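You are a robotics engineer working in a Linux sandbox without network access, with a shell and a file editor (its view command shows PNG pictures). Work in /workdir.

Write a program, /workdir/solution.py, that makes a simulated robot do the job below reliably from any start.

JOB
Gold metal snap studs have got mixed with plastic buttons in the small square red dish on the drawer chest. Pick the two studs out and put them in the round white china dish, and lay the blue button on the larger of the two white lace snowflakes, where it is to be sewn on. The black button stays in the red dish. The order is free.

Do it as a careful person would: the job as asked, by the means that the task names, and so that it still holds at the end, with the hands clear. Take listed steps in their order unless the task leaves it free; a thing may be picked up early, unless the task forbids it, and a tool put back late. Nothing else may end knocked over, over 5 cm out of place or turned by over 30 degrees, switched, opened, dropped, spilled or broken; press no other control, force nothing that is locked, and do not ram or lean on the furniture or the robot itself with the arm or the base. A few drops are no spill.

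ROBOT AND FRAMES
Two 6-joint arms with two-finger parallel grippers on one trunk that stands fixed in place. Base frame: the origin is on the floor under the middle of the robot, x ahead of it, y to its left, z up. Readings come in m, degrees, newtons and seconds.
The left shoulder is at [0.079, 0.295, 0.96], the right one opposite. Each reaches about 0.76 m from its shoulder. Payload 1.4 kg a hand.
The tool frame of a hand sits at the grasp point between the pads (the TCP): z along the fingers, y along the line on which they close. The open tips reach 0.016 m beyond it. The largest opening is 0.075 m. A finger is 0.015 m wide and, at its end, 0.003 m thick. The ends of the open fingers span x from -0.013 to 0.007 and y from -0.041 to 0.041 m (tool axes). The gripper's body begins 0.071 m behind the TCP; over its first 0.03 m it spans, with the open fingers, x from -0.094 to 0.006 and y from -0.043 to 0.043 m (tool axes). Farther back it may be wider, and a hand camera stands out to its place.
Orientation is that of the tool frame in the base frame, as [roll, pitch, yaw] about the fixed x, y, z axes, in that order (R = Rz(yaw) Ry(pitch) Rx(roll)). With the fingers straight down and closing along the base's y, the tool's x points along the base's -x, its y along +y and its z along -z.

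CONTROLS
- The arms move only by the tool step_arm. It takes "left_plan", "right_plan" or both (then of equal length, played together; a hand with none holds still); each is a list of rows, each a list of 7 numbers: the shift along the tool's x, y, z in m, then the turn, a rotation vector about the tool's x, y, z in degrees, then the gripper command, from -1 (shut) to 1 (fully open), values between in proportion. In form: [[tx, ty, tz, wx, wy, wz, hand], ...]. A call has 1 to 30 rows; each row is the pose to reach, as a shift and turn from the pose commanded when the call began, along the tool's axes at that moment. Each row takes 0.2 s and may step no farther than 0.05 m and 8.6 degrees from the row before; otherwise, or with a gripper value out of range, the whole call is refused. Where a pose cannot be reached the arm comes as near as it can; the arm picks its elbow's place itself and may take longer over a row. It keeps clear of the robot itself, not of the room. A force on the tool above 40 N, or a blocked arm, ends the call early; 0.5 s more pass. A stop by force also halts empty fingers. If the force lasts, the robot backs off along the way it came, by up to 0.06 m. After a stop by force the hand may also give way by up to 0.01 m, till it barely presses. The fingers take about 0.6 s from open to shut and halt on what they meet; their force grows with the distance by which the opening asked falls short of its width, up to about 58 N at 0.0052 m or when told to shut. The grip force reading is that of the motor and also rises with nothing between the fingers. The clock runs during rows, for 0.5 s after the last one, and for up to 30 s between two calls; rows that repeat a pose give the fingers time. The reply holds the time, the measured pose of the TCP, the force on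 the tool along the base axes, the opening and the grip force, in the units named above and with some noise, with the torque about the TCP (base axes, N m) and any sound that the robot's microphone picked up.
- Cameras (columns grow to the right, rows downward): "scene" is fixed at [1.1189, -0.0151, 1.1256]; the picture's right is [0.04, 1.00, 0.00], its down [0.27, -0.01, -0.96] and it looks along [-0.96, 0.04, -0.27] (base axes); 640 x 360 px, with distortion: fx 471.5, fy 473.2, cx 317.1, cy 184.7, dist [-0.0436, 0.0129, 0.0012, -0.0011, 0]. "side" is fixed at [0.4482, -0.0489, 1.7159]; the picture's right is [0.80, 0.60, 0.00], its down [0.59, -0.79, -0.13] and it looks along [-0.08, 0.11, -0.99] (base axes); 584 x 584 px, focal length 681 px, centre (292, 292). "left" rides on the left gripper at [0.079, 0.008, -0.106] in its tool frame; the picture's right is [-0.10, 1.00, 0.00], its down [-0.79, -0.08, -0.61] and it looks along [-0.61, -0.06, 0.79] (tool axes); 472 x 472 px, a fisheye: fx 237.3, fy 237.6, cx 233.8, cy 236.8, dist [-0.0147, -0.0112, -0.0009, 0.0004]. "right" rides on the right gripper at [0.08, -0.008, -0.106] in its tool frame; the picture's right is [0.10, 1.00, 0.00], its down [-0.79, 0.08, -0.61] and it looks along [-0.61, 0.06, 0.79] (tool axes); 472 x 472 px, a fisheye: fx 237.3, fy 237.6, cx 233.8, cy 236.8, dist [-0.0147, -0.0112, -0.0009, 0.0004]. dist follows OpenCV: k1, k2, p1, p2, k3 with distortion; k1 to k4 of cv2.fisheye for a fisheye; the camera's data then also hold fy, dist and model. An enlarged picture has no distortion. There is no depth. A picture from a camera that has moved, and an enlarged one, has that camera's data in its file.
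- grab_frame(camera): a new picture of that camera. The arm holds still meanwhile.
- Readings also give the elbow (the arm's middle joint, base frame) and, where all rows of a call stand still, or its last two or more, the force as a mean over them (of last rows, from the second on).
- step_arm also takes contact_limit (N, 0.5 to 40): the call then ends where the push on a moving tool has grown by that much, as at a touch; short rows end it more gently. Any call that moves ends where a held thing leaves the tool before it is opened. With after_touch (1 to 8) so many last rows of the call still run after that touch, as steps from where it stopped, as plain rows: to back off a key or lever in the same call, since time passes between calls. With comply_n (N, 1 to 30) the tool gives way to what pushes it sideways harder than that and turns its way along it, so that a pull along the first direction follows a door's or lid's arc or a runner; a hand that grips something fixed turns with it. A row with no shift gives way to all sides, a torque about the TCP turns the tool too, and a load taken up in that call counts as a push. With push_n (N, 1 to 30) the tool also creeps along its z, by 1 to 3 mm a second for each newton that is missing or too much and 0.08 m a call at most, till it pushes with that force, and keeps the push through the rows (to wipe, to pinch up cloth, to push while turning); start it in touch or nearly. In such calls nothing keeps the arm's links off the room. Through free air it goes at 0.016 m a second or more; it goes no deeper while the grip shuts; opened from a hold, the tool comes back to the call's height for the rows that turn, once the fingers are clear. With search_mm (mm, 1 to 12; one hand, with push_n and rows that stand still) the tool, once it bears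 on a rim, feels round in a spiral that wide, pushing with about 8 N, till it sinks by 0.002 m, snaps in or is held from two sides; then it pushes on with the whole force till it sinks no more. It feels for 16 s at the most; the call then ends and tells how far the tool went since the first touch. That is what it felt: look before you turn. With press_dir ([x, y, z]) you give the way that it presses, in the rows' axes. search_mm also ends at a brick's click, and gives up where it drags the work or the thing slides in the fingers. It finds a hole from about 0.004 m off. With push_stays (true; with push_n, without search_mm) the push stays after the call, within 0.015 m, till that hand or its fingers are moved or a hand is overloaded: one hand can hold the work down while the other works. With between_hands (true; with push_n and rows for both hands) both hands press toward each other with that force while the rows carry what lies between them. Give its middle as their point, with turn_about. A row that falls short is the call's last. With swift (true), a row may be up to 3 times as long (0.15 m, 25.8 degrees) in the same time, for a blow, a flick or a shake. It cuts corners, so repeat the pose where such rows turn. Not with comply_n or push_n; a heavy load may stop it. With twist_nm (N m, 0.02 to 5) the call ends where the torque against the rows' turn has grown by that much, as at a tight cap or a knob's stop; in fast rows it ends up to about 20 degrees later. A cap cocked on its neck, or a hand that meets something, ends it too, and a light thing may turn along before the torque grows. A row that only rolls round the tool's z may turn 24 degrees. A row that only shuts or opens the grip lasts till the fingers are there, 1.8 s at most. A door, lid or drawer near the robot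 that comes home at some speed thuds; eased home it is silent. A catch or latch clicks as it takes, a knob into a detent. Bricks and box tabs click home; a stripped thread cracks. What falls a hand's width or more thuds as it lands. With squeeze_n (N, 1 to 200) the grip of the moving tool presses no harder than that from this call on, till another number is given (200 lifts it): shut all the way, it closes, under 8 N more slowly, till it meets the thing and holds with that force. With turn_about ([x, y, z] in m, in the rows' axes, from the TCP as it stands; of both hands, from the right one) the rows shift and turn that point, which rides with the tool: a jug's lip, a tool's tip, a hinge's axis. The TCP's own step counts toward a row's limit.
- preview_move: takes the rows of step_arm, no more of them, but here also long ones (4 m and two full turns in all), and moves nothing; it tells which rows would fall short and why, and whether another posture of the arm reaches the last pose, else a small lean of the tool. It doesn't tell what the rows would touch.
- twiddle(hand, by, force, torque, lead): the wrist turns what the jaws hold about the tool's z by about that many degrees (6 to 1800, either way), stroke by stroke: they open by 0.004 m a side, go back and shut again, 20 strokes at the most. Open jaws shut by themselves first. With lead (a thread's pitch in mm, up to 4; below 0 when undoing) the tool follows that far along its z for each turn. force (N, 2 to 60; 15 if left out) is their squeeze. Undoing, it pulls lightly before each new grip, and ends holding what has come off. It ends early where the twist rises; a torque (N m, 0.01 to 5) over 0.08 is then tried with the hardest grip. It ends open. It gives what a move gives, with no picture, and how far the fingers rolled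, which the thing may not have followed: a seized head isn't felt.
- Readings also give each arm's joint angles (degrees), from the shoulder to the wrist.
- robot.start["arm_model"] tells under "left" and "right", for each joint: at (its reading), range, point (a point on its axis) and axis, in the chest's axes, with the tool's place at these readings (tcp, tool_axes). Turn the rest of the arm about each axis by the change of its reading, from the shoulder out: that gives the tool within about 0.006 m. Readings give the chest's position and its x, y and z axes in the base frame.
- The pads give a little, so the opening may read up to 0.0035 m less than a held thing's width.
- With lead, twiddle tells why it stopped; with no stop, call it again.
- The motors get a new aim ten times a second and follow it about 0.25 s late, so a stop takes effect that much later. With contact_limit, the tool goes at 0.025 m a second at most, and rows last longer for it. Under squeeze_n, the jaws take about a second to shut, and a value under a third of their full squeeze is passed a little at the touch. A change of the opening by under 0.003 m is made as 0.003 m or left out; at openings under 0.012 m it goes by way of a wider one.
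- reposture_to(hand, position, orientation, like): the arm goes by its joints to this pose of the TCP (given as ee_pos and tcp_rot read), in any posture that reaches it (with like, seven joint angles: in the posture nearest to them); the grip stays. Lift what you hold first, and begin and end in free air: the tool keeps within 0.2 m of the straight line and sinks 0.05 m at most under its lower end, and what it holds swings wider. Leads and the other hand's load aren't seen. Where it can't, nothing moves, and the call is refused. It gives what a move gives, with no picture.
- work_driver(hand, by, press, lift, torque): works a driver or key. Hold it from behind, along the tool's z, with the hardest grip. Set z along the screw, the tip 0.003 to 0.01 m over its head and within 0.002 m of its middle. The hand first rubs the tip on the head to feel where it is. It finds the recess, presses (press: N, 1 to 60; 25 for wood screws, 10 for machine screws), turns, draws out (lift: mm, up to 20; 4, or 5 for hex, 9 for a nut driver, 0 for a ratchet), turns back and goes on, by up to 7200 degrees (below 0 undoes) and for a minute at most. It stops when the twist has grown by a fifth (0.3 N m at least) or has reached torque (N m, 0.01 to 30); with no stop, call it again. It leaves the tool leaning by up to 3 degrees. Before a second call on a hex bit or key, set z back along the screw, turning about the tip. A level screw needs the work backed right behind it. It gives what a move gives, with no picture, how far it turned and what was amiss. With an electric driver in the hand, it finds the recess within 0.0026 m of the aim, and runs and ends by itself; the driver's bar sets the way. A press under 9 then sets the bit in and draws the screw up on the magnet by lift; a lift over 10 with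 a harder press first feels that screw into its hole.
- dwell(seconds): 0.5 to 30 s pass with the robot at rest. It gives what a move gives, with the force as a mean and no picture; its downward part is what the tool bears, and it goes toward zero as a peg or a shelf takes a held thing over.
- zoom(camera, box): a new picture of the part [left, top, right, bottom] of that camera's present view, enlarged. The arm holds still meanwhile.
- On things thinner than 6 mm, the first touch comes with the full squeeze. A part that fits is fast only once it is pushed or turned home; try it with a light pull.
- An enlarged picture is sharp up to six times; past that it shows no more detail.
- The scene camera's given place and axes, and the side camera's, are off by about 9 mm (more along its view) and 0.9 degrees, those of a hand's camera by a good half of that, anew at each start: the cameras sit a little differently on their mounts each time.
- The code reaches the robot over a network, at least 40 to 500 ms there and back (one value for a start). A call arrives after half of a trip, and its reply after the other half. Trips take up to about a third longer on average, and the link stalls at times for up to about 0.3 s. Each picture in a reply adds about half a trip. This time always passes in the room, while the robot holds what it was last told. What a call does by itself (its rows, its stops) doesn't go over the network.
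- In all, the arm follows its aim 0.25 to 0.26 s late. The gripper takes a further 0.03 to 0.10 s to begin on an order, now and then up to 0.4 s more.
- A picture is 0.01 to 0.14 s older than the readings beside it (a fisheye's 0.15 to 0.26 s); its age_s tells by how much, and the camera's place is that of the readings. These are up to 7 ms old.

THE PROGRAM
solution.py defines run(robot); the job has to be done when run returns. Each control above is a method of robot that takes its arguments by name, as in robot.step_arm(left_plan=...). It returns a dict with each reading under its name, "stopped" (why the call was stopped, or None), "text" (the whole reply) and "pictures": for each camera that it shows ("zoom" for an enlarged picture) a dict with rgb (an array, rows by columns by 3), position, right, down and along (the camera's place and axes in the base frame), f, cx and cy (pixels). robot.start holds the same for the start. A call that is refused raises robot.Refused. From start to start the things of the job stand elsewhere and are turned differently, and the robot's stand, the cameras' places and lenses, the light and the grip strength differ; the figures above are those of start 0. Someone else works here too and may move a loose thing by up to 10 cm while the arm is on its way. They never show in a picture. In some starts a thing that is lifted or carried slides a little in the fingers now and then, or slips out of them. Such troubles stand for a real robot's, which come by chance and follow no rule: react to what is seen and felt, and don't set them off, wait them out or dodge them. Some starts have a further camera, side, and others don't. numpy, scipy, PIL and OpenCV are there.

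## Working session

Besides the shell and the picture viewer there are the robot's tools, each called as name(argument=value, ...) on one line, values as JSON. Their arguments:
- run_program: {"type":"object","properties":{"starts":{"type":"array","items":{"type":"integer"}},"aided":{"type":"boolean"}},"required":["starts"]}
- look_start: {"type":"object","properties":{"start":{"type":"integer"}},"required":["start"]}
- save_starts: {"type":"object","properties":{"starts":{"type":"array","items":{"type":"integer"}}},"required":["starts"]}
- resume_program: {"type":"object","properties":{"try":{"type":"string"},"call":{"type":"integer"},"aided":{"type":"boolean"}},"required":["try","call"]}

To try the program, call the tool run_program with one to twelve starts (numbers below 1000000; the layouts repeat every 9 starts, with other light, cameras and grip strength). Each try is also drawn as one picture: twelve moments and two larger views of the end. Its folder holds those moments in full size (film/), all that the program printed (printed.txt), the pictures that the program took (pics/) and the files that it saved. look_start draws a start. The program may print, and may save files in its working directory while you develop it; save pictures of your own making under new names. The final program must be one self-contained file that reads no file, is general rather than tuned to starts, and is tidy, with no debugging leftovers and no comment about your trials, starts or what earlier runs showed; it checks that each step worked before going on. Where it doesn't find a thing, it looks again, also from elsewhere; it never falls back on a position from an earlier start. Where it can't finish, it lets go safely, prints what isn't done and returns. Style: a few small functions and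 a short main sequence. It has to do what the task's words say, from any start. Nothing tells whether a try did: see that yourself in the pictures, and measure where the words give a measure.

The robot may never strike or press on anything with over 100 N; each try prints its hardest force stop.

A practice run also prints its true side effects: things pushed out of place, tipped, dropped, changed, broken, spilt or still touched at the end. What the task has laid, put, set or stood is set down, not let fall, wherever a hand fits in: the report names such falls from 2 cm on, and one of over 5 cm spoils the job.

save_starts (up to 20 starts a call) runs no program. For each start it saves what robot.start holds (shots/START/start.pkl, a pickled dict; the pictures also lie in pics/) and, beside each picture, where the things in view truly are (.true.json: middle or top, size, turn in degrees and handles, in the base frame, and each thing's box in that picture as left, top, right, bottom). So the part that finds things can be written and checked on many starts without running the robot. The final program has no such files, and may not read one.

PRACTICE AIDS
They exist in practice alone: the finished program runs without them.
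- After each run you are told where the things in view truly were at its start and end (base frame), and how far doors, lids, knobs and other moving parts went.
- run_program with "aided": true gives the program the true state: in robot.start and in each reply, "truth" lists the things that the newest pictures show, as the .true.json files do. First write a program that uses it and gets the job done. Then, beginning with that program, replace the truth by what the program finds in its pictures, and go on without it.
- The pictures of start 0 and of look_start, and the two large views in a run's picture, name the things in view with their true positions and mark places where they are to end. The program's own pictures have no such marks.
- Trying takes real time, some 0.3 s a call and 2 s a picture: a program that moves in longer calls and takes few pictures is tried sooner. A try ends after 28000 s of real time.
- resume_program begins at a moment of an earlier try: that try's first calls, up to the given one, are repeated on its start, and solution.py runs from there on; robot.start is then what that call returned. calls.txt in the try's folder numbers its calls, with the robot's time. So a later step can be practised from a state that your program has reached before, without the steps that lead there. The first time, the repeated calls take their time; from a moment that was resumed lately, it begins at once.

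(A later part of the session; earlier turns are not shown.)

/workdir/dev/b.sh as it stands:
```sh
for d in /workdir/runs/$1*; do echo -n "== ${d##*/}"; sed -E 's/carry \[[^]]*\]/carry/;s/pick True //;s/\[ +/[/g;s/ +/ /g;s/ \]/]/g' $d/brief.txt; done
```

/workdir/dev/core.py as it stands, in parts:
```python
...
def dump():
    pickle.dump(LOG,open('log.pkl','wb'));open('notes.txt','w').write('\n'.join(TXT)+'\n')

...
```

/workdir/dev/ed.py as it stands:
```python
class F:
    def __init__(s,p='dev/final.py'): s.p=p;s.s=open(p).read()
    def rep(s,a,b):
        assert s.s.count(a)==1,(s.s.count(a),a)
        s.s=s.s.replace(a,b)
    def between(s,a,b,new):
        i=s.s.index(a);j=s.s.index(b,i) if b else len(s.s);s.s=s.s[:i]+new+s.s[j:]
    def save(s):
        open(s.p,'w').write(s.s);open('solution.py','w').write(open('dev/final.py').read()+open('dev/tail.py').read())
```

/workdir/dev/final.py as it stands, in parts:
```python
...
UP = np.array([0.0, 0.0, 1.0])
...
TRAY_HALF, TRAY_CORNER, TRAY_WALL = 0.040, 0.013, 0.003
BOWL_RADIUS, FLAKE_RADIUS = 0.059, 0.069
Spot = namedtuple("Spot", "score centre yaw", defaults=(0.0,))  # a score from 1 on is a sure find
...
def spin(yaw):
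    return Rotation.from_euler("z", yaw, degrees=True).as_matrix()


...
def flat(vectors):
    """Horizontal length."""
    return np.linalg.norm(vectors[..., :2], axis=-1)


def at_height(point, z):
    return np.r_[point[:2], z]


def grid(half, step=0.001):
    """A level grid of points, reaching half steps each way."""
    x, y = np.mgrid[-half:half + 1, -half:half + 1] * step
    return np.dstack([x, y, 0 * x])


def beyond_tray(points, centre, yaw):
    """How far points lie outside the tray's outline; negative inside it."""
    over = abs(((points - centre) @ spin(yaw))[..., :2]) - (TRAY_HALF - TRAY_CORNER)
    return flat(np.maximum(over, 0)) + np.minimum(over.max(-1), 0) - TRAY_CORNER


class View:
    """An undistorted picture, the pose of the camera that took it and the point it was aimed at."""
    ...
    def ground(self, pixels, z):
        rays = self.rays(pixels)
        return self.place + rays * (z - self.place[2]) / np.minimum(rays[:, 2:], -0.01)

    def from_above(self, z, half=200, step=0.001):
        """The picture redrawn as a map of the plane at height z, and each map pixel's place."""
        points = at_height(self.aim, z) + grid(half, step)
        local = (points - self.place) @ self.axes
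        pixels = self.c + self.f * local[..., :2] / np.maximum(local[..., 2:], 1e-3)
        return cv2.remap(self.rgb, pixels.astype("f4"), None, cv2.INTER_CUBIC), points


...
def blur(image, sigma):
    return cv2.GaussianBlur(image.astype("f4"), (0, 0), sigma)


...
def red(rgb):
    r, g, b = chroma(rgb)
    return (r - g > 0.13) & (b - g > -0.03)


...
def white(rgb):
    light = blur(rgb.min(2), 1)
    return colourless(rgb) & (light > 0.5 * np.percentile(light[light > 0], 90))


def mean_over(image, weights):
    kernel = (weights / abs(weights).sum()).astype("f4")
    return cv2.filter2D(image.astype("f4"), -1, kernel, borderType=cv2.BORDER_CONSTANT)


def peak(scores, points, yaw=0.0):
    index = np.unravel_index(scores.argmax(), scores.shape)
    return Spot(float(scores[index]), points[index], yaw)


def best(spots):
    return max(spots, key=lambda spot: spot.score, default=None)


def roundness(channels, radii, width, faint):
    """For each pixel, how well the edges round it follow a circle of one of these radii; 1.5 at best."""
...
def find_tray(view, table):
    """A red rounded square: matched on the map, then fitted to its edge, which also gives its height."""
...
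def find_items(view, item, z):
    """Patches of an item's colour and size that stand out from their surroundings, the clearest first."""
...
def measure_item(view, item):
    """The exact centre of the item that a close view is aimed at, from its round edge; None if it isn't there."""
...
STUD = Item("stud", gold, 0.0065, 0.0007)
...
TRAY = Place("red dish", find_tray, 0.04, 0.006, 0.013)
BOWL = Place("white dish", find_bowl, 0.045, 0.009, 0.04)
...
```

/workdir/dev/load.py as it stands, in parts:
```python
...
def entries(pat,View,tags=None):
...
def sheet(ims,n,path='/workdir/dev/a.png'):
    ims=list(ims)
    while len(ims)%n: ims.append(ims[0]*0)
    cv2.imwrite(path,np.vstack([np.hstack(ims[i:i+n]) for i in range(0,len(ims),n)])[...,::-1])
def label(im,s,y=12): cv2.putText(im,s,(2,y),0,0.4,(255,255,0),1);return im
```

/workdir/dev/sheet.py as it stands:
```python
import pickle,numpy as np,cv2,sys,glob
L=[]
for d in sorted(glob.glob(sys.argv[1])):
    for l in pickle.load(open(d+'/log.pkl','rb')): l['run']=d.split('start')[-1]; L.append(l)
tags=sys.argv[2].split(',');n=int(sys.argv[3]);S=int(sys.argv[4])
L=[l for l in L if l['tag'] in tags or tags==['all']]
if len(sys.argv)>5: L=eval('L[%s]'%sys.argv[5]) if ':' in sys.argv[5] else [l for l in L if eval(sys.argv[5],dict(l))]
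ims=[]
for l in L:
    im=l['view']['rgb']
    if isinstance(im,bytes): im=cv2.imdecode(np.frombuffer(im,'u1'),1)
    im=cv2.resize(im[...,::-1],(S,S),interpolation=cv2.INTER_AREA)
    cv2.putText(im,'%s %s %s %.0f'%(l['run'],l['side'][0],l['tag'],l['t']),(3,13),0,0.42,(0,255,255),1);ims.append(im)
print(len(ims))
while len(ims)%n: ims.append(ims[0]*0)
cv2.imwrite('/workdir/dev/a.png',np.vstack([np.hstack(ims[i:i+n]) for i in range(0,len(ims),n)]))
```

```bash
cd /workdir && sh dev/b.sh 010 | sed -E 's/\| yaw(-?[0-9]+) lean[0-9]+ b[0-9.]+ op([0-9]+)/y\1 o\2/; s/\|//g; s/ +/ /g; s/z7([0-9][0-9])/z\1/g'
```

```text
== 010_start1
 right table 756 sag [-1. 2.7 0.5] eye [71.3 -10.6 -111.5] seen floor 763.6 
 lean 3 bite 6 tilt 1 wall 18 y50 o23 z64.7 z64.7 shut g11.8 rel [5.1 -1.7 0.7] g11.8 lean0.8 roll1.6 rel z66.1 F0.5 PUTBACK 
 lean 3 bite 3 tilt 1 wall 18 y50 o23 z64.5 z64.4 z64.4 shut g11.5 rel [2.3 -1.1 0.7] g11.5 lean-0.0 roll2.2 rel z67.3 F0.7 PUTBACK 
 lean 6 bite 3 tilt 1 wall 19 y40 o23 z64.9 z65.2 shut g11.8 rel [1.6 -0.2 0.7] g11.8 lean4.2 roll1.4 rel z65.2 F1.6 PUTBACK 
 lean 3 bite 9 tilt 2 wall 20 y0 o23 z64.9 shut g11.5 rel [7.7 0.5 0.7] g11.5 lean1.1 roll-0.1 rel z65.2 F4.4 PUTBACK 
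 lean 10 bite 1 tilt 1 wall 14 y-30 o23 z66.0 shut g11.5 rel [-0.7 -0.4 0.7] g11.5 lean8.4 roll-0.6 rel z67.3 F0.1 PUTBACK 
 lean 3 bite 0 tilt 1 wall 17 y-20 o23 z65.3 shut g11.5 rel [-0.6 0.2 0.7] g11.5 lean1.1 roll-0.5 rel z67.0 F-0.2 PUTBACK 
 lean 20 bite 0 tilt 1 wall 16 y-30 o23 z67.0 z67.1 z67.6 shut g11.5 rel [-0.3 0.8 0.7] g11.5 lean19.4 roll-0.1 rel z67.7 F2.1 PUTBACK 
 lean 6 bite 6 tilt 1 wall 20 y-30 o23 z66.1 shut g11.2 rel [5.7 -0.3 0.7] g3.7 lean3.9 roll-1.0 rel z66.5 F0.6 PUTBACK 
 lean 30 bite 0 tilt 179 wall 16 y-40 o22 z66.7 z67.3 z66.8 shut g0.0 rel [-2.1 0.1 0.7] g22.0 lean30.2 roll-0.3 
 lean 3 bite 12 tilt 179 wall 16 y-40 o22 z65.5 z65.8 shut g11.8 rel [10.9 1.1 0.7] g11.8 lean1.2 roll-0.9 rel z66.2 F3.1 PUTBACK 
 lean 20 bite -2 tilt 179 wall 19 y-20 o23 z67.3 z66.8 z66.7 shut g0.0 rel [-2.6 0.1 0.7] g22.9 lean19.1 roll-0.6 
 lean 10 bite -2 tilt 178 wall 16 y-30 o23 z66.0 shut g0.0 rel [-3.3 1.3 0.7] g22.9 lean8.8 roll-0.6 
 lean 20 bite 2 tilt 179 wall 14 y-30 o23 z66.9 z66.2 STOP 735.2 pick stopped in row 1 (right hand): the held thing left [446.1 -16.2 768.2] shut g0.0 rel [1.9 0.2 0.7] g22.9 lean19.7 roll-0.1 
 lean 30 bite 2 tilt 179 wall 8 y-30 o23 z67.6 z67.1 shut g0.0 rel [1.5 0.8 0.7] g22.9 lean31.9 roll0.3 
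 lean 10 bite 4 tilt 155 wall 8 y-40 o23 gone pick False rel None g23.2 lean31.9 roll0.3 
 lean 6 bite 9 tilt 155 wall 8 y-40 o23 gone pick False rel None g23.2 lean31.9 roll0.3 
 lean 3 bite 6 tilt 155 wall 8 y-40 o23 z65.7 shut g11.8 rel [5.1 1.3 0.7] g11.5 lean1.1 roll-0.9 rel z66.4 F2.2 PUTBACK 
 lean 3 bite 6 tilt 179 wall 18 y0 o22 z65.0 shut g3.7 rel z67.1 F1.0 rel [4.6 0.1 0.7] g21.7 lean0.7 roll0.1 
 lean 3 bite 6 tilt 1 wall 14 y-40 o23 z65.6 z65.7 shut g11.8 rel [4.7 -0.6 0.7] g11.8 lean-0.4 roll-1.9 rel z67.0 F0.3 PUTBACK 
 lean 3 bite 6 tilt 1 wall 17 y-30 o22 z65.3 shut g11.8 rel [6.3 0.7 0.7] g11.8 lean1.1 roll-0.4 rel z66.3 F0.7 PUTBACK
== 010_start2
 right table 753 sag [-2. 3.1 5.6] eye [74.3 -3.8 -123.8] seen floor 763.2 
 lean 3 bite 6 tilt 1 wall 19 y-0 o22 z64.5 z64.6 shut g11.9 rel [5. 0. 0.7] g11.9 lean-0.3 roll0.0 rel z65.3 F2.8 PUTBACK 
 lean 3 bite 3 tilt 1 wall 16 y40 o23 z64.4 shut g11.6 rel [3.1 -0.4 0.7] g11.9 lean0.2 roll1.2 rel z65.4 F1.5 PUTBACK 
 lean 6 bite 3 tilt 1 wall 19 y40 o23 z65.6 z65.1 shut g11.6 rel [3.2 -0.5 0.7] g7.8 lean3.3 roll1.7 rel z65.2 F2.0 PUTBACK 
 lean 3 bite 9 tilt 1 wall 18 y40 o23 z64.5 shut g11.6 rel [7.1 0.4 0.7] g11.6 lean0.3 roll1.6 rel z65.1 F1.4 PUTBACK 
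 lean 10 bite 1 tilt 1 wall 16 y50 o23 z65.6 z65.5 shut g11.6 rel [1.9 -0.9 0.7] g11.6 lean9.1 roll1.1 rel z66.1 F1.7 PUTBACK 
 lean 3 bite 0 tilt 0 wall 18 y40 o23 z64.6 shut g11.6 rel [0.8 -0.5 0.7] g11.6 lean0.3 roll1.5 rel z65.6 F1.0 PUTBACK 
 lean 20 bite 0 tilt 0 wall 17 y30 o23 z67.4 z67.1 z66.8 shut g11.2 rel [-0.5 -0.7 0.6] g11.2 lean18.0 roll1.6 rel z67.7 F1.2 PUTBACK 
 lean 6 bite 6 tilt 0 wall 17 y40 o23 z64.9 shut g11.6 rel [5.4 1.5 0.7] g11.6 lean3.5 roll1.6 rel z65.9 F1.3 PUTBACK 
 lean 30 bite 0 tilt 0 wall 21 y30 o23 z69.9 z69.4 shut g0.0 rel [-1. -0.8 -1.8] g23.1 lean30.4 roll0.4 
 lean 3 bite 12 tilt 0 wall 19 y-40 o22 z65.9 shut g11.2 rel [11.7 -0.1 0.7] g7.8 lean1.7 roll-0.9 rel z65.6 F3.0 PUTBACK 
 lean 20 bite -2 tilt 0 wall 17 y40 o23 z67.2 z67.6 STOP 821.7 pick stopped in row 1 (right hand): the held thing left [389.1 31.1 768.4] shut g0.0 rel [-2.4 1.7 0.7] g22.1 lean19.6 roll0.5 
 lean 10 bite -2 tilt 0 wall 6 y-70 o23 z65.8 shut g2.4 rel z66.1 F3.3 rel [-3.5 1.1 0.7] g23.5 lean9.8 roll-0.3 
 lean 20 bite 2 tilt 0 wall 9 y-70 o22 z66.6 z66.7 shut g7.8 rel z66.8 F2.8 rel [1.7 -0.2 0.7] g21.8 lean19.3 roll-2.8 
 lean 30 bite 2 tilt 0 wall 10 y-70 o23 z68.8 z68.9 shut g0.0 rel [0.7 -0.9 -0.2] g23.1 lean31.5 roll6.0 
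 lean 10 bite 4 tilt 0 wall 10 y-70 o23 z66.4 shut g8.2 rel z66.4 F3.1 rel [2.9 1.1 0.7] g23.1 lean9.6 roll-0.9 
 lean 6 bite 9 tilt 0 wall 13 y-80 o21 z66.7 z66.6 shut g11.6 STOP 1144.7 rise stopped in row 3 (right hand): the held thing left [396.7 45.9 771.1] LOST 1144.7 rise [396.7 45.9 771.1] rel [9.4 1. 0.7] g0.0 lean5.5 roll-1.5 
 lean 3 bite 6 tilt 0 wall 14 y-90 o20 z66.9 shut g11.6 rel [5.5 0.2 0.7] g11.6 lean2.7 roll-1.1 rel z69.4 F4.6 PUTBACK 
 lean 3 bite 6 tilt 0 wall 18 y110 o22 z68.9 shut g0.0 rel [4.6 0.9 0.6] g22.1 lean3.2 roll3.0 
 lean 3 bite 6 tilt 0 wall 18 y110 o22 z65.3 shut g11.6 STOP 1313.4 rise stopped in row 4 (right hand): the held thing left [412. 7.8 784.5] LOST 1313.4 rise [412. 7.8 784.5] rel [5.5 -0.1 0.7] g0.0 lean3.1 roll2.4 
 lean 3 bite 6 tilt 0 wall 21 y110 o23 z64.9 shut g11.6 rel [5.7 1.1 0.7] g11.6 lean3.3 roll3.0 rel z66.0 F1.9 PUTBACK
== 010_start4
 right table 755 sag [-0.1 0.4 1.7] eye [76.2 -7. -127.2] seen floor 760.0 
 lean 3 bite 6 tilt 1 wall 18 y-30 o22 z64.3 z64.5 shut g11.5 rel [6.3 -0.3 -1.8] g11.5 lean0.8 roll-0.7 rel z65.6 F-0.1 PUTBACK 
 lean 3 bite 3 tilt 1 wall 18 y-20 o23 z64.3 z64.6 shut g11.8 rel [1.5 -0.9 0.7] g11.8 lean1.2 roll-0.6 rel z65.2 F1.2 PUTBACK 
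 lean 6 bite 3 tilt 1 wall 20 y-10 o23 z64.4 shut g11.5 rel [4. 0.9 0.7] g11.5 lean4.0 roll-0.3 rel z65.1 F2.2 PUTBACK 
 lean 3 bite 9 tilt 1 wall 17 y-20 o23 z64.2 shut g11.8 rel [7.8 -0.4 0.7] g11.8 lean0.9 roll-0.5 rel z65.4 F0.2 PUTBACK 
 lean 10 bite 1 tilt 1 wall 17 y-30 o22 z64.3 shut g11.5 rel [-0.2 -0.3 0.7] g11.5 lean8.3 roll-0.5 rel z65.6 F1.3 PUTBACK 
 lean 3 bite 0 tilt 1 wall 16 y-30 o23 z64.2 z64.1 z64.6 shut g11.0 rel [-1.7 -0.8 0.7] g11.0 lean0.8 roll-0.7 rel z65.1 F2.1 PUTBACK 
 lean 20 bite 0 tilt 1 wall 22 y-20 o23 z64.8 z65.5 z64.9 shut g0.0 rel [-3.1 -0.8 0.7] g23.0 lean18.4 roll-0.5 
 lean 6 bite 6 tilt 1 wall 12 y-30 o22 z64.3 shut g11.8 rel [4.8 0.2 0.7] g11.8 lean4.1 roll-0.8 rel z64.9 F1.8 PUTBACK 
 lean 30 bite 0 tilt 1 wall 18 y-10 o23 z64.7 z64.7 shut g11.5 rel [-0.2 -0.6 0.7] g11.5 lean31.9 roll0.4 rel z65.3 F2.0 PUTBACK 
 lean 3 bite 12 tilt 0 wall 14 y-30 o23 z64.5 STOP 700.5 pick stopped in row 3 (right hand): the held thing left [432.3 -39.5 765.5] shut g0.0 rel [13. 0.3 0.7] g23.0 lean1.4 roll-0.3 
 lean 20 bite -2 tilt 0 wall 27 y-40 o23 z64.9 z65.3 shut g11.5 rel [-1.7 0.1 0.7] g11.5 lean18.8 roll-1.1 rel z65.7 F0.8 PUTBACK 
 lean 10 bite -2 tilt 0 wall 17 y-10 o23 z64.4 shut g0.0 rel [-2.8 0.5 0.7] g23.0 lean7.9 roll-0.3 
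 lean 20 bite 2 tilt 0 wall 13 y-20 o23 z64.5 shut g11.5 rel [1.8 0.9 0.7] g11.5 lean19.0 roll-0.2 rel z65.2 F0.4 PUTBACK 
 lean 30 bite 2 tilt 0 wall 20 y-20 o23 z65.1 shut g11.5 rel [0.1 0.1 0.7] g11.5 lean30.8 roll0.2 rel z65.8 F0.2 PUTBACK 
 lean 10 bite 4 tilt 0 wall 14 y-20 o23 z64.5 shut g11.5 rel [4.1 0.8 0.7] g11.5 lean8.3 roll-0.6 STOP 979.3 put_back stopped in row 1 (right hand): the held thing left [454.4 -49. 789.1] LOST 979.3 put_back [454.4 -49. 789.1] PUTBACK 
 lean 6 bite 9 tilt 143 wall 13 y-110 o20 z64.9 z65.0 shut g8.0 rel z66.9 F0.8 rel [8.9 -0.1 0.7] g20.0 lean6.1 roll-1.3 
 lean 3 bite 6 tilt 144 wall 13 y-110 o20 z64.4 z64.6 shut g11.5 rel [4.7 0.6 0.7] g8.0 lean3.7 roll-2.7 rel z66.8 F0.0 PUTBACK 
 lean 3 bite 6 tilt 144 wall 14 y-20 o23 z64.6 shut g11.8 rel [7.5 0.6 0.7] g11.8 lean1.1 roll-0.4 rel z64.8 F1.8 PUTBACK 
 lean 3 bite 6 tilt 144 wall 16 y-10 o23 z63.9 shut g11.5 rel [5.5 0.6 0.7] g11.5 lean1.4 roll-0.2 rel z65.3 F0.1 PUTBACK 
 lean 3 bite 6 tilt 144 wall 16 y-10 o23 z64.5 shut g11.5 rel [5.3 0.3 0.7] g11.5 lean1.2 roll-0.3 rel z64.7 F2.9 PUTBACK
== 010_start7
 right table 747 sag [0.5 4.2 -0.2] eye [73.6 -8.9 -127.8] seen floor 766.7 
 lean 3 bite 6 tilt 1 wall 18 y-40 o22 z66.0 shut g11.8 rel [6.8 1.2 0.7] g11.8 lean0.2 roll-1.3 rel z67.3 F0.9 PUTBACK 
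 lean 3 bite 3 tilt 1 wall 21 y-10 o23 z65.8 shut g11.7 rel [1.1 -0.1 0.7] g11.7 lean0.2 roll-0.1 rel z66.4 F1.7 PUTBACK 
 lean 6 bite 3 tilt 1 wall 15 y-30 o23 z67.0 z66.5 shut g11.7 rel [2.9 1.5 0.7] g11.7 lean3.5 roll-1.1 rel z67.3 F1.2 PUTBACK 
 lean 3 bite 9 tilt 1 wall 17 y-20 o23 z66.0 shut g11.7 rel [9.1 0.6 0.7] g11.7 lean0.0 roll-0.6 rel z66.6 F1.7 PUTBACK 
 lean 10 bite 1 tilt 1 wall 15 y-30 o23 z68.1 z67.5 shut g11.7 rel [0.7 -0.1 0.7] g7.8 lean6.9 roll-1.8 rel z67.8 F3.7 PUTBACK 
 lean 3 bite 0 tilt 1 wall 16 y-20 o23 z65.9 shut g11.4 rel [0. -1.4 0.7] g11.5 lean-0.2 roll-1.1 rel z66.6 F2.5 PUTBACK 
 lean 20 bite 0 tilt 1 wall 15 y-30 o23 z69.9 z70.0 shut g0.0 rel [-0.9 -0.1 -1.4] g23.0 lean18.6 roll-0.9 
 lean 6 bite 6 tilt 1 wall 10 y-30 o23 z66.5 shut g11.7 STOP 400.9 rise stopped in row 4 (right hand): the held thing left [382.5 -41.7 775.7] LOST 400.9 rise [382.5 -41.7 775.7] rel [5.9 0.8 0.7] g0.0 lean3.6 roll-0.8 
 lean 30 bite 0 tilt 1 wall 11 y-30 o20 gone pick False rel None g20.6 lean3.6 roll-0.8 
 lean 3 bite 12 tilt 2 wall 10 y-30 o20 z74.5 z74.0 shut g0.0 rel [12.7 1.3 -4.7] g20.0 lean0.4 roll-0.8 
 lean 20 bite -2 tilt 1 wall 10 y-30 o21 gone pick False rel None g21.4 lean0.4 roll-0.8 
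 lean 10 bite -2 tilt 1 wall 8 y20 o23 z77.5 shut g0.0 rel [-3.6 -0.6 -8.2] g23.0 lean8.5 roll0.8 
 lean 20 bite 2 tilt 0 wall 8 y-0 o23 z74.4 z71.9 shut g1.9 rel [1.3 -1. -2.6] g23.0 lean20.9 roll0.2 
 lean 30 bite 2 tilt 0 wall 10 y-10 o18 z78.2 gone pick False rel None g18.2 lean20.9 roll0.2 
 lean 10 bite 4 tilt 0 wall 8 y-60 o20 z76.1 z75.7 shut g0.0 rel [4.1 -0.2 -6.5] g20.0 lean8.6 roll-2.4 
 lean 6 bite 9 tilt 0 wall 9 y0 o20 z75.6 shut g0.0 rel [8.6 -1.5 -6.3] g20.0 lean5.1 roll0.3 
 lean 3 bite 6 tilt 0 wall 9 y-10 o20 z69.3 z68.4 shut g0.0 rel [5.1 -0. 0.7] g20.0 lean-0.9 roll-0.5
```

```bash
cd /workdir && python dev/sheet.py 'runs/010_start7' touch,locate 10 160 't>330'; grep -n '^r 4[0-9][0-9]\.' runs/010_start7/notes.txt | cut -c1-150 | sed -E 's/ +/ /g' | head -40
```

```text
39
474:r 400.9 rise want [ 2.6 2.1 22. ] moved [3.5 1.6 9.1] at [382.5 -41.7 775.7] F [-0.8, -1.2, 0.4] gap 0.0 stopped in row 4 (right hand): the held 
477:r 402.2 rise want [ 0. 0. 12.9] moved [-2.2 -1.8 6.5] at [380.3 -43.5 782.2] F [1.1, 2.4, -0.8] gap 0.0 
478:r 403.2 rise want [0. 0. 6.4] moved [1.8 1.4 7.7] at [382.1 -42.1 789.9] F [1.7, 1.7, -2.0] gap 0.0 
481:r 404.8 rise want [ 3.6 2.9 30.7] moved [ 1.9 1.6 27.6] at [384. -40.5 817.5] F [0.5, 0.5, -2.1] gap 0.0 
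482:r 405.9 rise want [0. 0. 3.] moved [-0. 0. 4.3] at [384. -40.5 821.8] F [2.2, 2.2, -1.8] gap 0.0 
483:r 407.9 locate want [ 10.8 -11.3 38.7] moved [ 12.6 -10.2 41.5] at [396.6 -50.7 863.4] F [4.2, 3.3, -0.1] gap 0.0749 
489:r 414.4 pick want [-8.7 11.9 0. ] moved [-8.4 11.3 0.1] at [388.2 -39.5 863.5] F [4.0, 3.5, -0.7] gap 0.0206 
490:r 415.9 pick want [ -0.4 0.6 -57.6] moved [ 2. 2.6 -48.7] at [390.3 -36.9 814.8] F [-0.4, -1.4, 1.5] gap 0.0206 
492:r 417.2 lower want [ 3.1 -1.7 -12. ] moved [ 1.4 -0.2 -12.7] at [391.7 -37.1 802.1] F [0.3, 0.3, 2.5] gap 0.0206 
494:r 418.6 lower want [ 5.4 20.5 -12. ] moved [ 5.2 15.8 -13.8] at [397. -21.4 788.3] F [-1.3, -3.0, 1.3] gap 0.0206 
496:r 420.1 lower want [ 2.7 6.8 -10.4] moved [ 4.6 8.5 -5.7] at [401.5 -12.8 782.6] F [-0.8, -2.4, 3.2] gap 0.0206 
498:r 421.4 lower want [ 2.9 3.2 -4.7] moved [ 6.2 5.9 -0.1] at [407.8 -6.9 782.4] F [-2.3, -3.3, 5.4] gap 0.0206 
500:r 422.8 lower want [ 4.4 3.8 -4.5] moved [ 8.3 7.1 -0.1] at [416.1 0.2 782.3] F [-2.0, -3.1, 5.2] gap 0.0206 
503:r 424.1 rise want [0.7 0.6 6.3] moved [0.3 0.1 0.7] at [416.4 0.3 783. ] F [0.2, 0.0, 3.2] gap 0.0206 
504:r 425.1 rise want [0. 0. 5.6] moved [-0.1 0.1 0.5] at [416.3 0.4 783.5] F [-0.1, 0.0, -0.3] gap 0.0206 
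505:r 426.2 rise want [0. 0. 5.1] moved [-2.9 -2.3 0.2] at [413.4 -1.9 783.7] F [2.8, 0.3, -2.2] gap 0.0206 
506:r 427.2 rise want [0. 0. 4.9] moved [-5.3 -4.4 -1.7] at [408.1 -6.3 782. ] F [3.2, 2.6, -1.6] gap 0.0206 
509:r 428.8 rise want [ 4.4 3.7 38.6] moved [ 1.5 1.2 36.3] at [409.6 -5.1 818.4] F [2.5, 2.2, -2.5] gap 0.0206 
510:r 430.8 locate want [-11.8 -48.8 42.2] moved [-12. -44.4 48.6] at [397.6 -49.5 867. ] F [-3.2, -0.4, -1.7] gap 0.0747 
516:r 436.7 pick want [ 6.4 26.4 0. ] moved [ 7.1 26.3 3.4] at [404.6 -23.2 870.4] F [-4.4, -3.2, -1.3] gap 0.0203 
517:r 438.4 pick want [-12.5 -1.7 -64.5] moved [-10.7 -2.6 -61.5] at [394. -25.8 808.9] F [-0.2, -1.2, 1.1] gap 0.0203 
519:r 439.9 lower want [ -4.6 -0.6 -12. ] moved [ -5.7 -0.4 -13.8] at [388.3 -26.3 795.1] F [-5.3, -4.6, 1.3] gap 0.0203 
521:r 441.3 lower want [ 0.1 -0.2 -12. ] moved [ 0.6 -0.4 -11.3] at [388.9 -26.6 783.8] F [-2.0, -1.5, 1.8] gap 0.0203 
523:r 442.6 lower want [ 0.8 -0. -5.9] moved [-0.3 0.1 -6.1] at [388.6 -26.6 777.7] F [-2.2, -1.6, 1.0] gap 0.0203 
525:r 444.0 lower want [1.6 0.1 0. ] moved [ 1. -0.6 -1.7] at [389.6 -27.2 776. ] F [-3.6, -4.1, 0.6] gap 0.0203 
527:r 445.3 lower want [1. 0. 0.] moved [ 0.4 -0.1 -0. ] at [390.1 -27.3 776. ] F [-4.6, -1.5, 0.2] gap 0.0203 
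529:r 446.7 lower want [ 0.8 -0.1 -3. ] moved [ 0.6 0.4 -0.9] at [390.7 -26.9 775.1] F [-2.0, -1.1, 1.8] gap 0.0203 
531:r 448.0 lower want [-0. -0.6 -3. ] moved [ 0.3 -0.1 -0.3] at [391. -27. 774.8] F [-2.2, -0.8, 2.2] gap 0.0203 
533:r 449.3 lower want [-0.1 -0.5 -3. ] moved [ 0.1 -0. -0.3] at [391.1 -27. 774.5] F [-4.8, -3.0, 3.9] gap 0.0202 
536:r 450.8 rise want [ 1.6 1.3 14. ] moved [0.1 0.1 1.3] at [391.2 -26.8 775.8] F [3.2, 2.4, 1.3] gap 0.0203 
537:r 452.0 rise want [ 0. 0. 12.8] moved [-2.4 -2.1 6.2] at [388.8 -28.9 782.1] F [0.4, 0.4, -2.5] gap 0.0203 
538:r 453.0 rise want [0. 0. 6.5] moved [0.3 0.2 5.8] at [389.1 -28.7 787.8] F [-0.1, 0.3, -1.7] gap 0.0203 
540:r 454.3 lower want [ 0.6 0.8 -7.3] moved [ 2.2 1.4 -0.3] at [391.3 -27.3 787.5] F [0.5, -0.3, -0.8] gap 0.0203 
542:r 455.6 lower want [-1.2 -0.6 -6.9] moved [ 1.2 1.4 -0.9] at [392.5 -25.9 786.6] F [-4.0, -1.7, 0.9] gap 0.0203 
544:r 456.8 lower want [-3.1 -2. -6. ] moved [-2.1 -1.6 -6.2] at [390.4 -27.6 780.4] F [-3.2, -1.2, 1.8] gap 0.0203 
546:r 458.1 lower want [-1.2 -0.6 0. ] moved [-0.2 0. 0. ] at [390.2 -27.6 780.4] F [-3.2, -2.3, 0.9] gap 0.0203 
548:r 459.5 lower want [-1. -0.4 0. ] moved [-0.7 -0.2 -0.7] at [389.5 -27.8 779.7] F [-3.6, -2.5, 0.6] gap 0.0203 
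550:r 460.8 lower want [-0.4 0.1 -3. ] moved [ 0.1 0.4 -0.8] at [389.7 -27.4 778.9] F [-1.2, -0.6, 1.1] gap 0.0203 
552:r 462.2 lower want [-0.5 -0. -3. ] moved [-2.6 -1.6 -3.6] at [387. -28.9 775.3] F [-2.4, -2.4, 1.3] gap 0.0203 
554:r 463.5 lower want [ 1.1 1.3 -3. ] moved [ 0.4 0.3 -0.4] at [387.5 -28.6 774.9] F [-1.5, -1.0, 2.8] gap 0.0203 
```

View /workdir/dev/a.png

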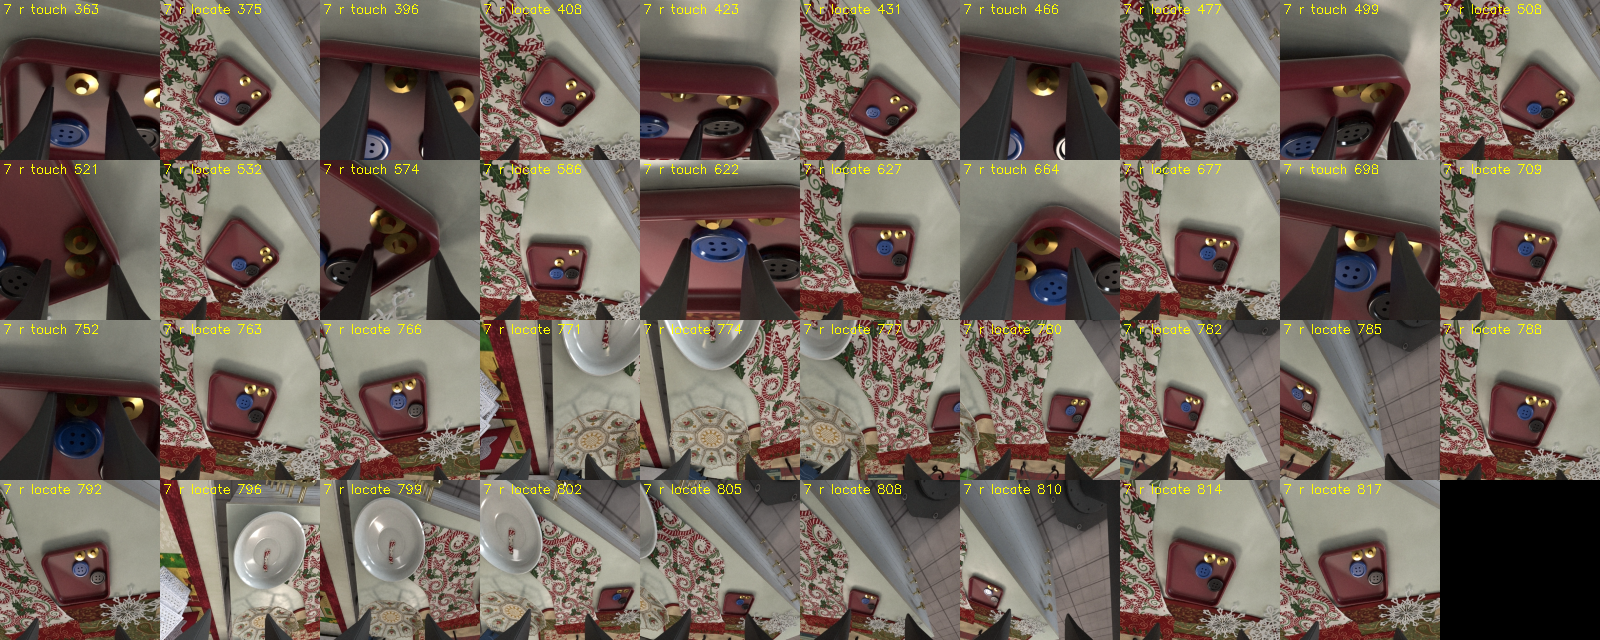

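```bash
cd /workdir && grep 'find red' runs/010_start7/notes.txt | tail -26 | awk '{printf "%s/%s ",$4,$(NF-1)}'; echo; cat > dev/t10.py <<'E'
import sys;sys.path.insert(0,'dev')
from final import *
from load import entries
import collections
first={};rows=[]
for l,v in entries('runs/0[01][0-8]_start*[0-9]' if 0 else 'runs/010_*',View,('touch',)):
    p,R=l['pose'];Z=spin(np.degrees(np.arctan2(*(p-l['pivot'])[1::-1])));E=Z@l['sag']@Z.T
    if p[2]<0.7715: rows.append((l['run'],p[2],(R[:,2]-E.T@R[:,2])[2],R[2,0]))
for L in (0,0.1,0.15,0.2,0.25):
    print(L,[(r,round(1000*np.std([z+L*d for q,z,d,_ in rows if q==r]),2)) for r in '1247'])
out=[]
for pat in('runs/007_*','runs/008_*','runs/010_*'):
  seen={};done=set()
  for l,v in entries(pat,View,('locate','touch')):
    k=l['run'],l['side']
    p,R=l['pose'];Z=spin(np.degrees(np.arctan2(*(p-l['pivot'])[1::-1])));E=Z@l['sag']@Z.T;d=(R[:,2]-E.T@R[:,2])[2]
    if l['tag']=='locate' and k not in seen:
        s=find_tray(v,l['table'])
        if s.score>1: seen[k]=(s.centre[2]-0.007,d,v.place[2]-s.centre[2])
    elif l['tag']=='touch' and k in seen and k not in done:
        done.add(k);out.append((seen[k][0]-p[2],seen[k][1]-d,seen[k][2],l['side']=='right'))
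a=np.array(out)
for L in (0,0.1,0.15,0.2,0.25):
    e=1000*(a[:,0]+L*a[:,1]);print(L,[(round(e[a[:,3]==s].mean(),1),round(e[a[:,3]==s].std(),1)) for s in(1,0)])
print(np.round(1000*(a[:,0]+0.17*a[:,1]),1),a[:,2].mean())
E
python dev/t10.py; python -c "
import pickle,numpy as np
m=pickle.load(open('shots/0/start.pkl','rb'))['arm_model']['right'];print(m['point'],m['axis'],m['tcp'],m['range'])"
```

```text
1.74/773.4] 1.70/774.3] 1.70/774.3] 1.67/774.1] 1.16/776.9] 1.10/776.2] 1.54/778.1] 1.47/778.5] 0.86/777.3] 0.86/776.4] 0.41/761.6] 0.37/785.6] 0.47/761.6] 1.31/] 1.26/771.5] 0.55/757.4] 0.88/776.9] 0.85/776.1] 0.40/761.6] 0.35/761.6] 0.72/777.8] 0.65/779.1] 0.94/766.7] 0.79/783.1] 0.90/776.5] 0.85/776.2] 
0 [('1', np.float64(0.82)), ('2', np.float64(1.51)), ('4', np.float64(0.31)), ('7', np.float64(1.35))]
0.1 [('1', np.float64(0.51)), ('2', np.float64(1.49)), ('4', np.float64(0.29)), ('7', np.float64(0.92))]
0.15 [('1', np.float64(0.51)), ('2', np.float64(1.72)), ('4', np.float64(0.29)), ('7', np.float64(0.83))]
0.2 [('1', np.float64(0.63)), ('2', np.float64(2.05)), ('4', np.float64(0.3)), ('7', np.float64(0.85))]
0.25 [('1', np.float64(0.82)), ('2', np.float64(2.44)), ('4', np.float64(0.32)), ('7', np.float64(0.99))]
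0 [(np.float64(-2.8), np.float64(2.2)), (np.float64(-3.3), np.float64(1.9))]
0.1 [(np.float64(-4.0), np.float64(1.7)), (np.float64(-3.2), np.float64(1.4))]
0.15 [(np.float64(-4.6), np.float64(1.5)), (np.float64(-3.2), np.float64(1.2))]
0.2 [(np.float64(-5.2), np.float64(1.3)), (np.float64(-3.2), np.float64(1.0))]
0.25 [(np.float64(-5.8), np.float64(1.2)), (np.float64(-3.2), np.float64(1.0))]
[-7.6 -4.5 -2.7 -4.6 -3.4 -5.7 -2.9 -4.6 -3.1 -2.8 -1.1 -3.3 -3.8 -6.3
 -3.9 -5.  -3.5 -6.3 -5.1 -6.7 -3.4 -2.8 -1.3 -4.  -4.4 -5.2 -3.8] 0.17753590571469283
[[0.06, -0.3, -0.0409], [0.0773, -0.2899, 0.0], [0.0773, -0.2899, 0.0], [0.1328, -0.2574, 0.256], [0.3503, -0.1302, 0.2691], [0.3851, -0.1098, 0.1956], [0.3512, -0.1293, 0.1598]] [[0.0, 0.0, 1.0], [-0.5049, 0.8632, 0.0], [0.0, 0.0, 0.0], [-0.5049, 0.8632, 0.0], [-0.5049, 0.8632, 0.0], [-0.8631, -0.5048, -0.0119], [0.006, 0.0133, -0.9999]] [0.308, -0.1277, 0.0286] [[-148.0, 173.0], [-88.0, 118.0], [0.0, 0.0], [2.0, 175.0], [-88.0, 88.0], [2.0, 178.0], [-118.0, 118.0]]
```

```bash
cd /workdir && cat > dev/t11.py <<'E'
import sys;sys.path.insert(0,'dev')
from final import *
from load import entries,sheet,label
ims=[]
for l,v in entries('runs/010_start7',View,('locate',)):
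    if round(l['t']) in (586,763,766):
        s=find_tray(v,l['table']);m=red(v.rgb);im=v.rgb.copy()
        for c in cv2.findContours(m.astype('u1'),cv2.RETR_LIST,cv2.CHAIN_APPROX_NONE)[0]:
            if len(c)>=20: cv2.drawContours(im,[c],0,(0,255,0) if cv2.contourArea(c,True)<0 else (0,128,255),1)
        yy,xx=np.mgrid[:im.shape[0],:im.shape[1]];d=beyond_tray(v.ground(np.c_[xx.ravel(),yy.ravel()],s.centre[2]),*s[1:]).reshape(xx.shape)
        im[abs(d)<0.0002]=255,255,0
        ims.append(label(im,'%.2f'%s.score))
sheet(ims,3)
E
python dev/t11.py
```

```text
(no output)
```

View /workdir/dev/a.png

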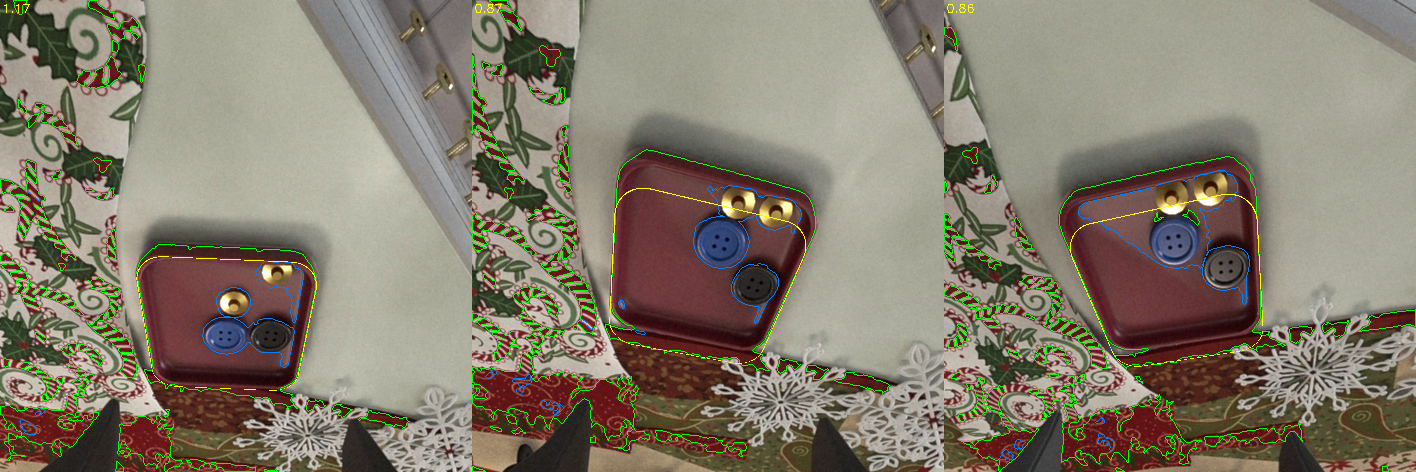

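```bash
cd /workdir && cp dev/final.py dev/final_v9.py && python - <<'E'
import sys;sys.path.insert(0,'dev')
from ed import F
f=F()
f.between('def roundness(','def find_flake','''def edges(image, faint):
    """Colour edges as complex numbers: the angle is twice the edge's, the size tends to 1 above faint."""
    light = np.log(blur(image, 1) + 8)
    dx, dy = np.gradient(light - 0.6 * light.mean(2, keepdims=True), axis=(0, 1))
    return ((dx + 1j * dy) ** 2).sum(2) / ((dx ** 2 + dy ** 2).sum(2) + faint ** 2)


def follows(edge, beyond, width):
    """For each pixel, how well the edges round it follow an outline, given as the distance beyond it."""
    dx, dy = np.gradient(beyond)
    outline = np.exp(2j * np.arctan2(dy, dx) - (beyond / width) ** 2)
    return sum(mean_over(part(edge), part(outline)) * abs(part(outline)).sum()
               for part in (np.real, np.imag)) / abs(outline).sum()


def match_tray(view, around, half, heights, yaws, width):
    """The best match of the tray's outline: its rim, and the foot of the wall that faces the camera."""
    spots = []
    for z in heights:
        image, points = view.from_above(at_height(around, z), half)
        edge, mask = edges(image, 0.1), red(image)
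        foot = 0.007 * (view.place - around) / (view.place[2] - z)
        for yaw in yaws:
            beyond = np.minimum(beyond_tray(grid(62), 0, yaw), beyond_tray(grid(62), foot, yaw))
            redness = mean_over(mask, abs(beyond + 0.006) < 0.004)
            spots.append(peak(follows(edge, beyond, width) * redness / 0.3, points, yaw))
    return best(spots)


def find_tray(view, table):
    """A red rounded square. Its size in the picture also gives its height."""
    _, centre, yaw = match_tray(view, view.aim, 200, table + TRAY.rim + np.array([-0.012, 0, 0.012]),
                                range(0, 90, 10), 0.002)
    return match_tray(view, centre, 80, centre[2] + np.arange(-0.012, 0.013, 0.0015), range(yaw - 6, yaw + 7, 2), 0.001)


def find_bowl(view, table):
    """A round edge of the bowl's size with plain white inside it."""
    image, points = view.from_above(at_height(view.aim, table + BOWL.rim))
    edge, beyond = edges(image, 0.007), flat(grid(70)) - BOWL_RADIUS
    rim = np.max([follows(edge, beyond + play, 0.002) for play in (-0.003, 0, 0.003)], 0)
    return peak(rim * mean_over(white(image), abs(beyond + 0.02) < 0.012) ** 2 / 0.42, points)


''')
f.between('    def from_above','        local =','''    def from_above(self, centre, half=200, step=0.001):
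        """The picture redrawn as a map of the level plane round a point, and each map pixel's place."""
        points = centre + grid(half, step)
''')
f.rep('view.from_above(table + 0.003)','view.from_above(at_height(view.aim, table + 0.003))')
f.rep('view.from_above(z)\n    mask, out','view.from_above(at_height(view.aim, z))\n    mask, out')
f.between('def measure_item','def count_on','''def measure_item(view, item, within):
    """The exact centre of the item that a close view is aimed at, from its round edge; None if it isn't there."""
    step = 0.00025
    image, points = view.from_above(view.aim, 160, step)
    edge, out, off = edges(image, 0.03), flat(grid(52, step)) / item.radius, flat(points - view.aim)
    rim = np.max([follows(edge, out - size, 0.05) for size in (0.95, 1, 1.05, 1.1)], 0)
    coloured = np.minimum(1, 0.5 + 2 * mean_over(item.colour(image) > 0, out < 1))
    spot = peak((rim * coloured / 0.35 - 20 * off) * (off < within), points)
    return spot.centre if spot.score >= 1 else None


''')
f.rep('kernel = (weights / abs(weights).sum())','kernel = (weights / (abs(weights).sum() + 1e-9))')
f.rep('0.040, 0.013, 0.003','0.0393, 0.012, 0.0035')
f.save()
E
cat > dev/t12.py <<'E'
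import sys,time;sys.path.insert(0,'dev')
import final as N, final_v9 as O, numpy as np, cv2
from load import entries,sheet,label
from multiprocessing import Pool
cv2.setNumThreads(1)
def job(a):
    l,v=a;w=O.View.__new__(O.View);w.__dict__.update(v.__dict__)
    r={}
    for n in sys.argv[2].split(','):
        if n=='bowl' and l['side']=='left': continue
        t=time.process_time();s=getattr(N,'find_'+n)(v,l['table']);t=time.process_time()-t
        r[n]=(tuple(s),tuple(getattr(O,'find_'+n)(w,l['table'])),t)
    return {k:l[k] for k in('run','t','tag','side')},v.aim,r
if __name__=='__main__':
    E=[e for p in sys.argv[1].split(',') for e in entries(p,N.View,('locate','calibrate','count','carry'))]
    R=Pool().map(job,E[::int(sys.argv[3])])
    import pickle;pickle.dump(R,open('/tmp/R.pkl','wb'))
    for n in sys.argv[2].split(','):
        for tags in(('calibrate',),('locate','count'),('carry',)):
            X=[(l,r[n]) for l,a,r in R if n in r and l['tag'] in tags]
            pos=[(l,r) for l,r in X if r[1][0]>=1];neg=[(l,r) for l,r in X if r[1][0]<1]
            print(n,tags,len(pos),len(neg),'time %.2f'%np.mean([r[2] for l,r in X]))
            if pos:
                d=np.array([r[0][1]-r[1][1] for l,r in pos])*1000
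                print('  old-pos new score',np.percentile([r[0][0] for l,r in pos],[0,5,50,100]).round(2),'dz',np.percentile(d[:,2],[0,16,50,84,100]).round(1),'dxy',np.percentile(N.flat(d),[50,95,100]).round(1))
            if neg: print('  old-neg top',[(l['run'],l['side'][0],round(l['t']),round(r[0][0],2),round(r[1][0],2)) for l,r in sorted(neg,key=lambda x:-x[1][0][0])[:7]],'median %.2f'%np.median([r[0][0] for l,r in neg]))
E
nproc; OMP_NUM_THREADS=1 OPENBLAS_NUM_THREADS=1 timeout 550 python dev/t12.py 'runs/008_*,runs/010_start7' tray,bowl 3
```

```text
2
tray ('calibrate',) 24 24 time 3.92
  old-pos new score [1.44 1.81 2.31 2.57] dz [-18.6  -2.1   0.2   3.    4.9] dxy [ 1.2  3.5 13. ]
  old-neg top [('32', 'r', 8, 1.14, 0.89), ('28', 'r', 5, 0.87, 0.46), ('31', 'r', 7, 0.84, 0.76), ('23', 'r', 5, 0.7, 0.46), ('27', 'l', 267, 0.65, 0.47), ('26', 'r', 8, 0.64, 0.66), ('27', 'r', 5, 0.51, 0.4)] median 0.44
tray ('locate', 'count') 28 22 time 3.57
  old-pos new score [2.07 2.13 2.39 2.52] dz [-5.7 -2.9 -2.1 -0.9 -0.1] dxy [1.3 2.4 2.5]
  old-neg top [('7', 'r', 814, 2.11, 0.89), ('7', 'r', 805, 1.99, 0.85), ('7', 'r', 766, 1.96, 0.86), ('32', 'r', 423, 1.12, 0.42), ('7', 'r', 785, 0.85, 0.56), ('7', 'r', 777, 0.78, 0.47), ('32', 'r', 296, 0.74, 0.42)] median 0.28
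tray ('carry',) 0 25 time 3.80
  old-neg top [('29', 'l', 207, 0.76, 0.55), ('28', 'l', 227, 0.65, 0.44), ('23', 'l', 189, 0.6, 0.36), ('31', 'l', 205, 0.56, 0.46), ('30', 'l', 250, 0.56, 0.18), ('32', 'r', 104, 0.55, 0.47), ('30', 'r', 77, 0.54, 0.5)] median 0.46
bowl ('calibrate',) 7 19 time 0.21
  old-pos new score [1.2  1.38 1.82 1.88] dz [0. 0. 0. 0. 0.] dxy [0.  0.7 1. ]
  old-neg top [('29', 'r', 5, 0.63, 0.59), ('28', 'r', 12, 0.62, 0.58), ('31', 'r', 13, 0.61, 0.62), ('28', 'r', 7, 0.61, 0.57), ('23', 'r', 11, 0.61, 0.58), ('30', 'r', 6, 0.6, 0.56), ('26', 'r', 14, 0.57, 0.55)] median 0.56
bowl ('locate', 'count') 14 25 time 0.19
  old-pos new score [1.42 1.51 1.61 2.03] dz [0. 0. 0. 0. 0.] dxy [0. 1. 1.]
  old-neg top [('32', 'r', 23, 0.64, 0.59), ('23', 'r', 79, 0.62, 0.6), ('27', 'r', 53, 0.62, 0.56), ('29', 'r', 28, 0.61, 0.59), ('7', 'r', 785, 0.61, 0.58), ('30', 'r', 34, 0.6, 0.56), ('30', 'r', 105, 0.6, 0.57)] median 0.54
bowl ('carry',) 11 6 time 0.19
  old-pos new score [1.2  1.27 1.7  1.8 ] dz [0. 0. 0. 0. 0.] dxy [0.  1.4 1.4]
  old-neg top [('32', 'r', 111, 1.07, 0.94), ('30', 'r', 147, 1.05, 0.98), ('23', 'r', 114, 1.01, 0.94), ('26', 'r', 139, 1.01, 0.99), ('27', 'r', 239, 0.97, 0.87), ('29', 'r', 118, 0.42, 0.37)] median 1.01
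```

```bash
cd /workdir && python - <<'E'
import sys;sys.path.insert(0,'dev')
from ed import F
f=F()
f.between('def match_tray','def find_bowl','''def match_tray(view, guess, half, rises, turns):
    """The best match, near a guess, of the tray's outline: its rim and the foot of the wall facing the camera."""
    around, spots = grid(60), []
    foot = 0.007 * (view.place - guess.centre) / (view.place - guess.centre)[2]
    maps = [view.from_above(guess.centre + 0.001 * up * UP, half) for up in rises]
    maps = [(edges(image, 0.1), red(image), points) for image, points in maps]
    for yaw in np.add(guess.yaw, turns):
        beyond = np.minimum(beyond_tray(around, 0, yaw), beyond_tray(around, foot, yaw))
        for edge, mask, points in maps:
            redness = mean_over(mask, abs(beyond + 0.006) < 0.004)
            spots.append(peak(follows(edge, beyond, half * 1e-5) * redness / 0.42, points, yaw))
    return best(spots)


def find_tray(view, table):
    """A red rounded square, matched from coarse to fine. Its size in the picture also gives its height."""
    spot = match_tray(view, Spot(0, at_height(view.aim, table + TRAY.rim)), 200, (-12, 0, 12), range(0, 90, 10))
    spot = match_tray(view, spot, 100, (-5, 0, 5), range(-6, 7, 2))
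    return match_tray(view, spot, 80, range(-7, 8), (0,))


''')
f.rep('0.0393, 0.012, 0.0035','0.0385, 0.011, 0.0025')
f.save()
E
cat > dev/t13.py <<'E'
import sys,time;sys.path.insert(0,'dev')
import final
from final import *
from load import entries,sheet,label
out=[];ims=[]
for pat in('runs/008_*','runs/010_*'):
  seen={};done=set()
  for l,v in entries(pat,View,('locate','touch')):
    k=l['run'],l['side'];p,R=l['pose']
    if l['side']!='right': continue
    if l['tag']=='locate' and k not in seen:
        t=time.time();s=find_tray(v,l['table']);t=time.time()-t
        c=[]
        for sp in find_items(v,STUD,s.centre[2]-0.0063)[:2]:
            v.aim=sp.centre;m=measure_item(v,STUD,0.008);c.append((m-s.centre)@spin((s.yaw+45)%90-45)*1000)
        c=np.array(sorted(c,key=lambda c:c[1]))
        seen[k]=(s.centre[2]-0.007,s.score,t,c[:,0].mean(),c[:,1].mean(),c[1,1]-c[0,1])
        im,pts=v.from_above(s.centre,200,0.00025);d=beyond_tray(pts,*s[1:]);im=(255*(im/255)**0.6).astype('u1');im[(abs(d)<0.0001)|(abs(d+TRAY_WALL)<0.00007)]=0,255,0;ims.append(im)
    elif l['tag']=='touch' and k in seen and k not in done:
        done.add(k);out.append((1000*(seen[k][0]-p[2]),*seen[k][1:]))
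print(np.round(np.mean(out,0),1),np.round(np.std(out,0),1));sheet(ims[:3],3)
E
python dev/t13.py
```

```text
[ -0.9   1.8   2.3 -18.3  -0.2  36.3] [1.8 0.1 0.1 0.3 0.2 0.2]
```

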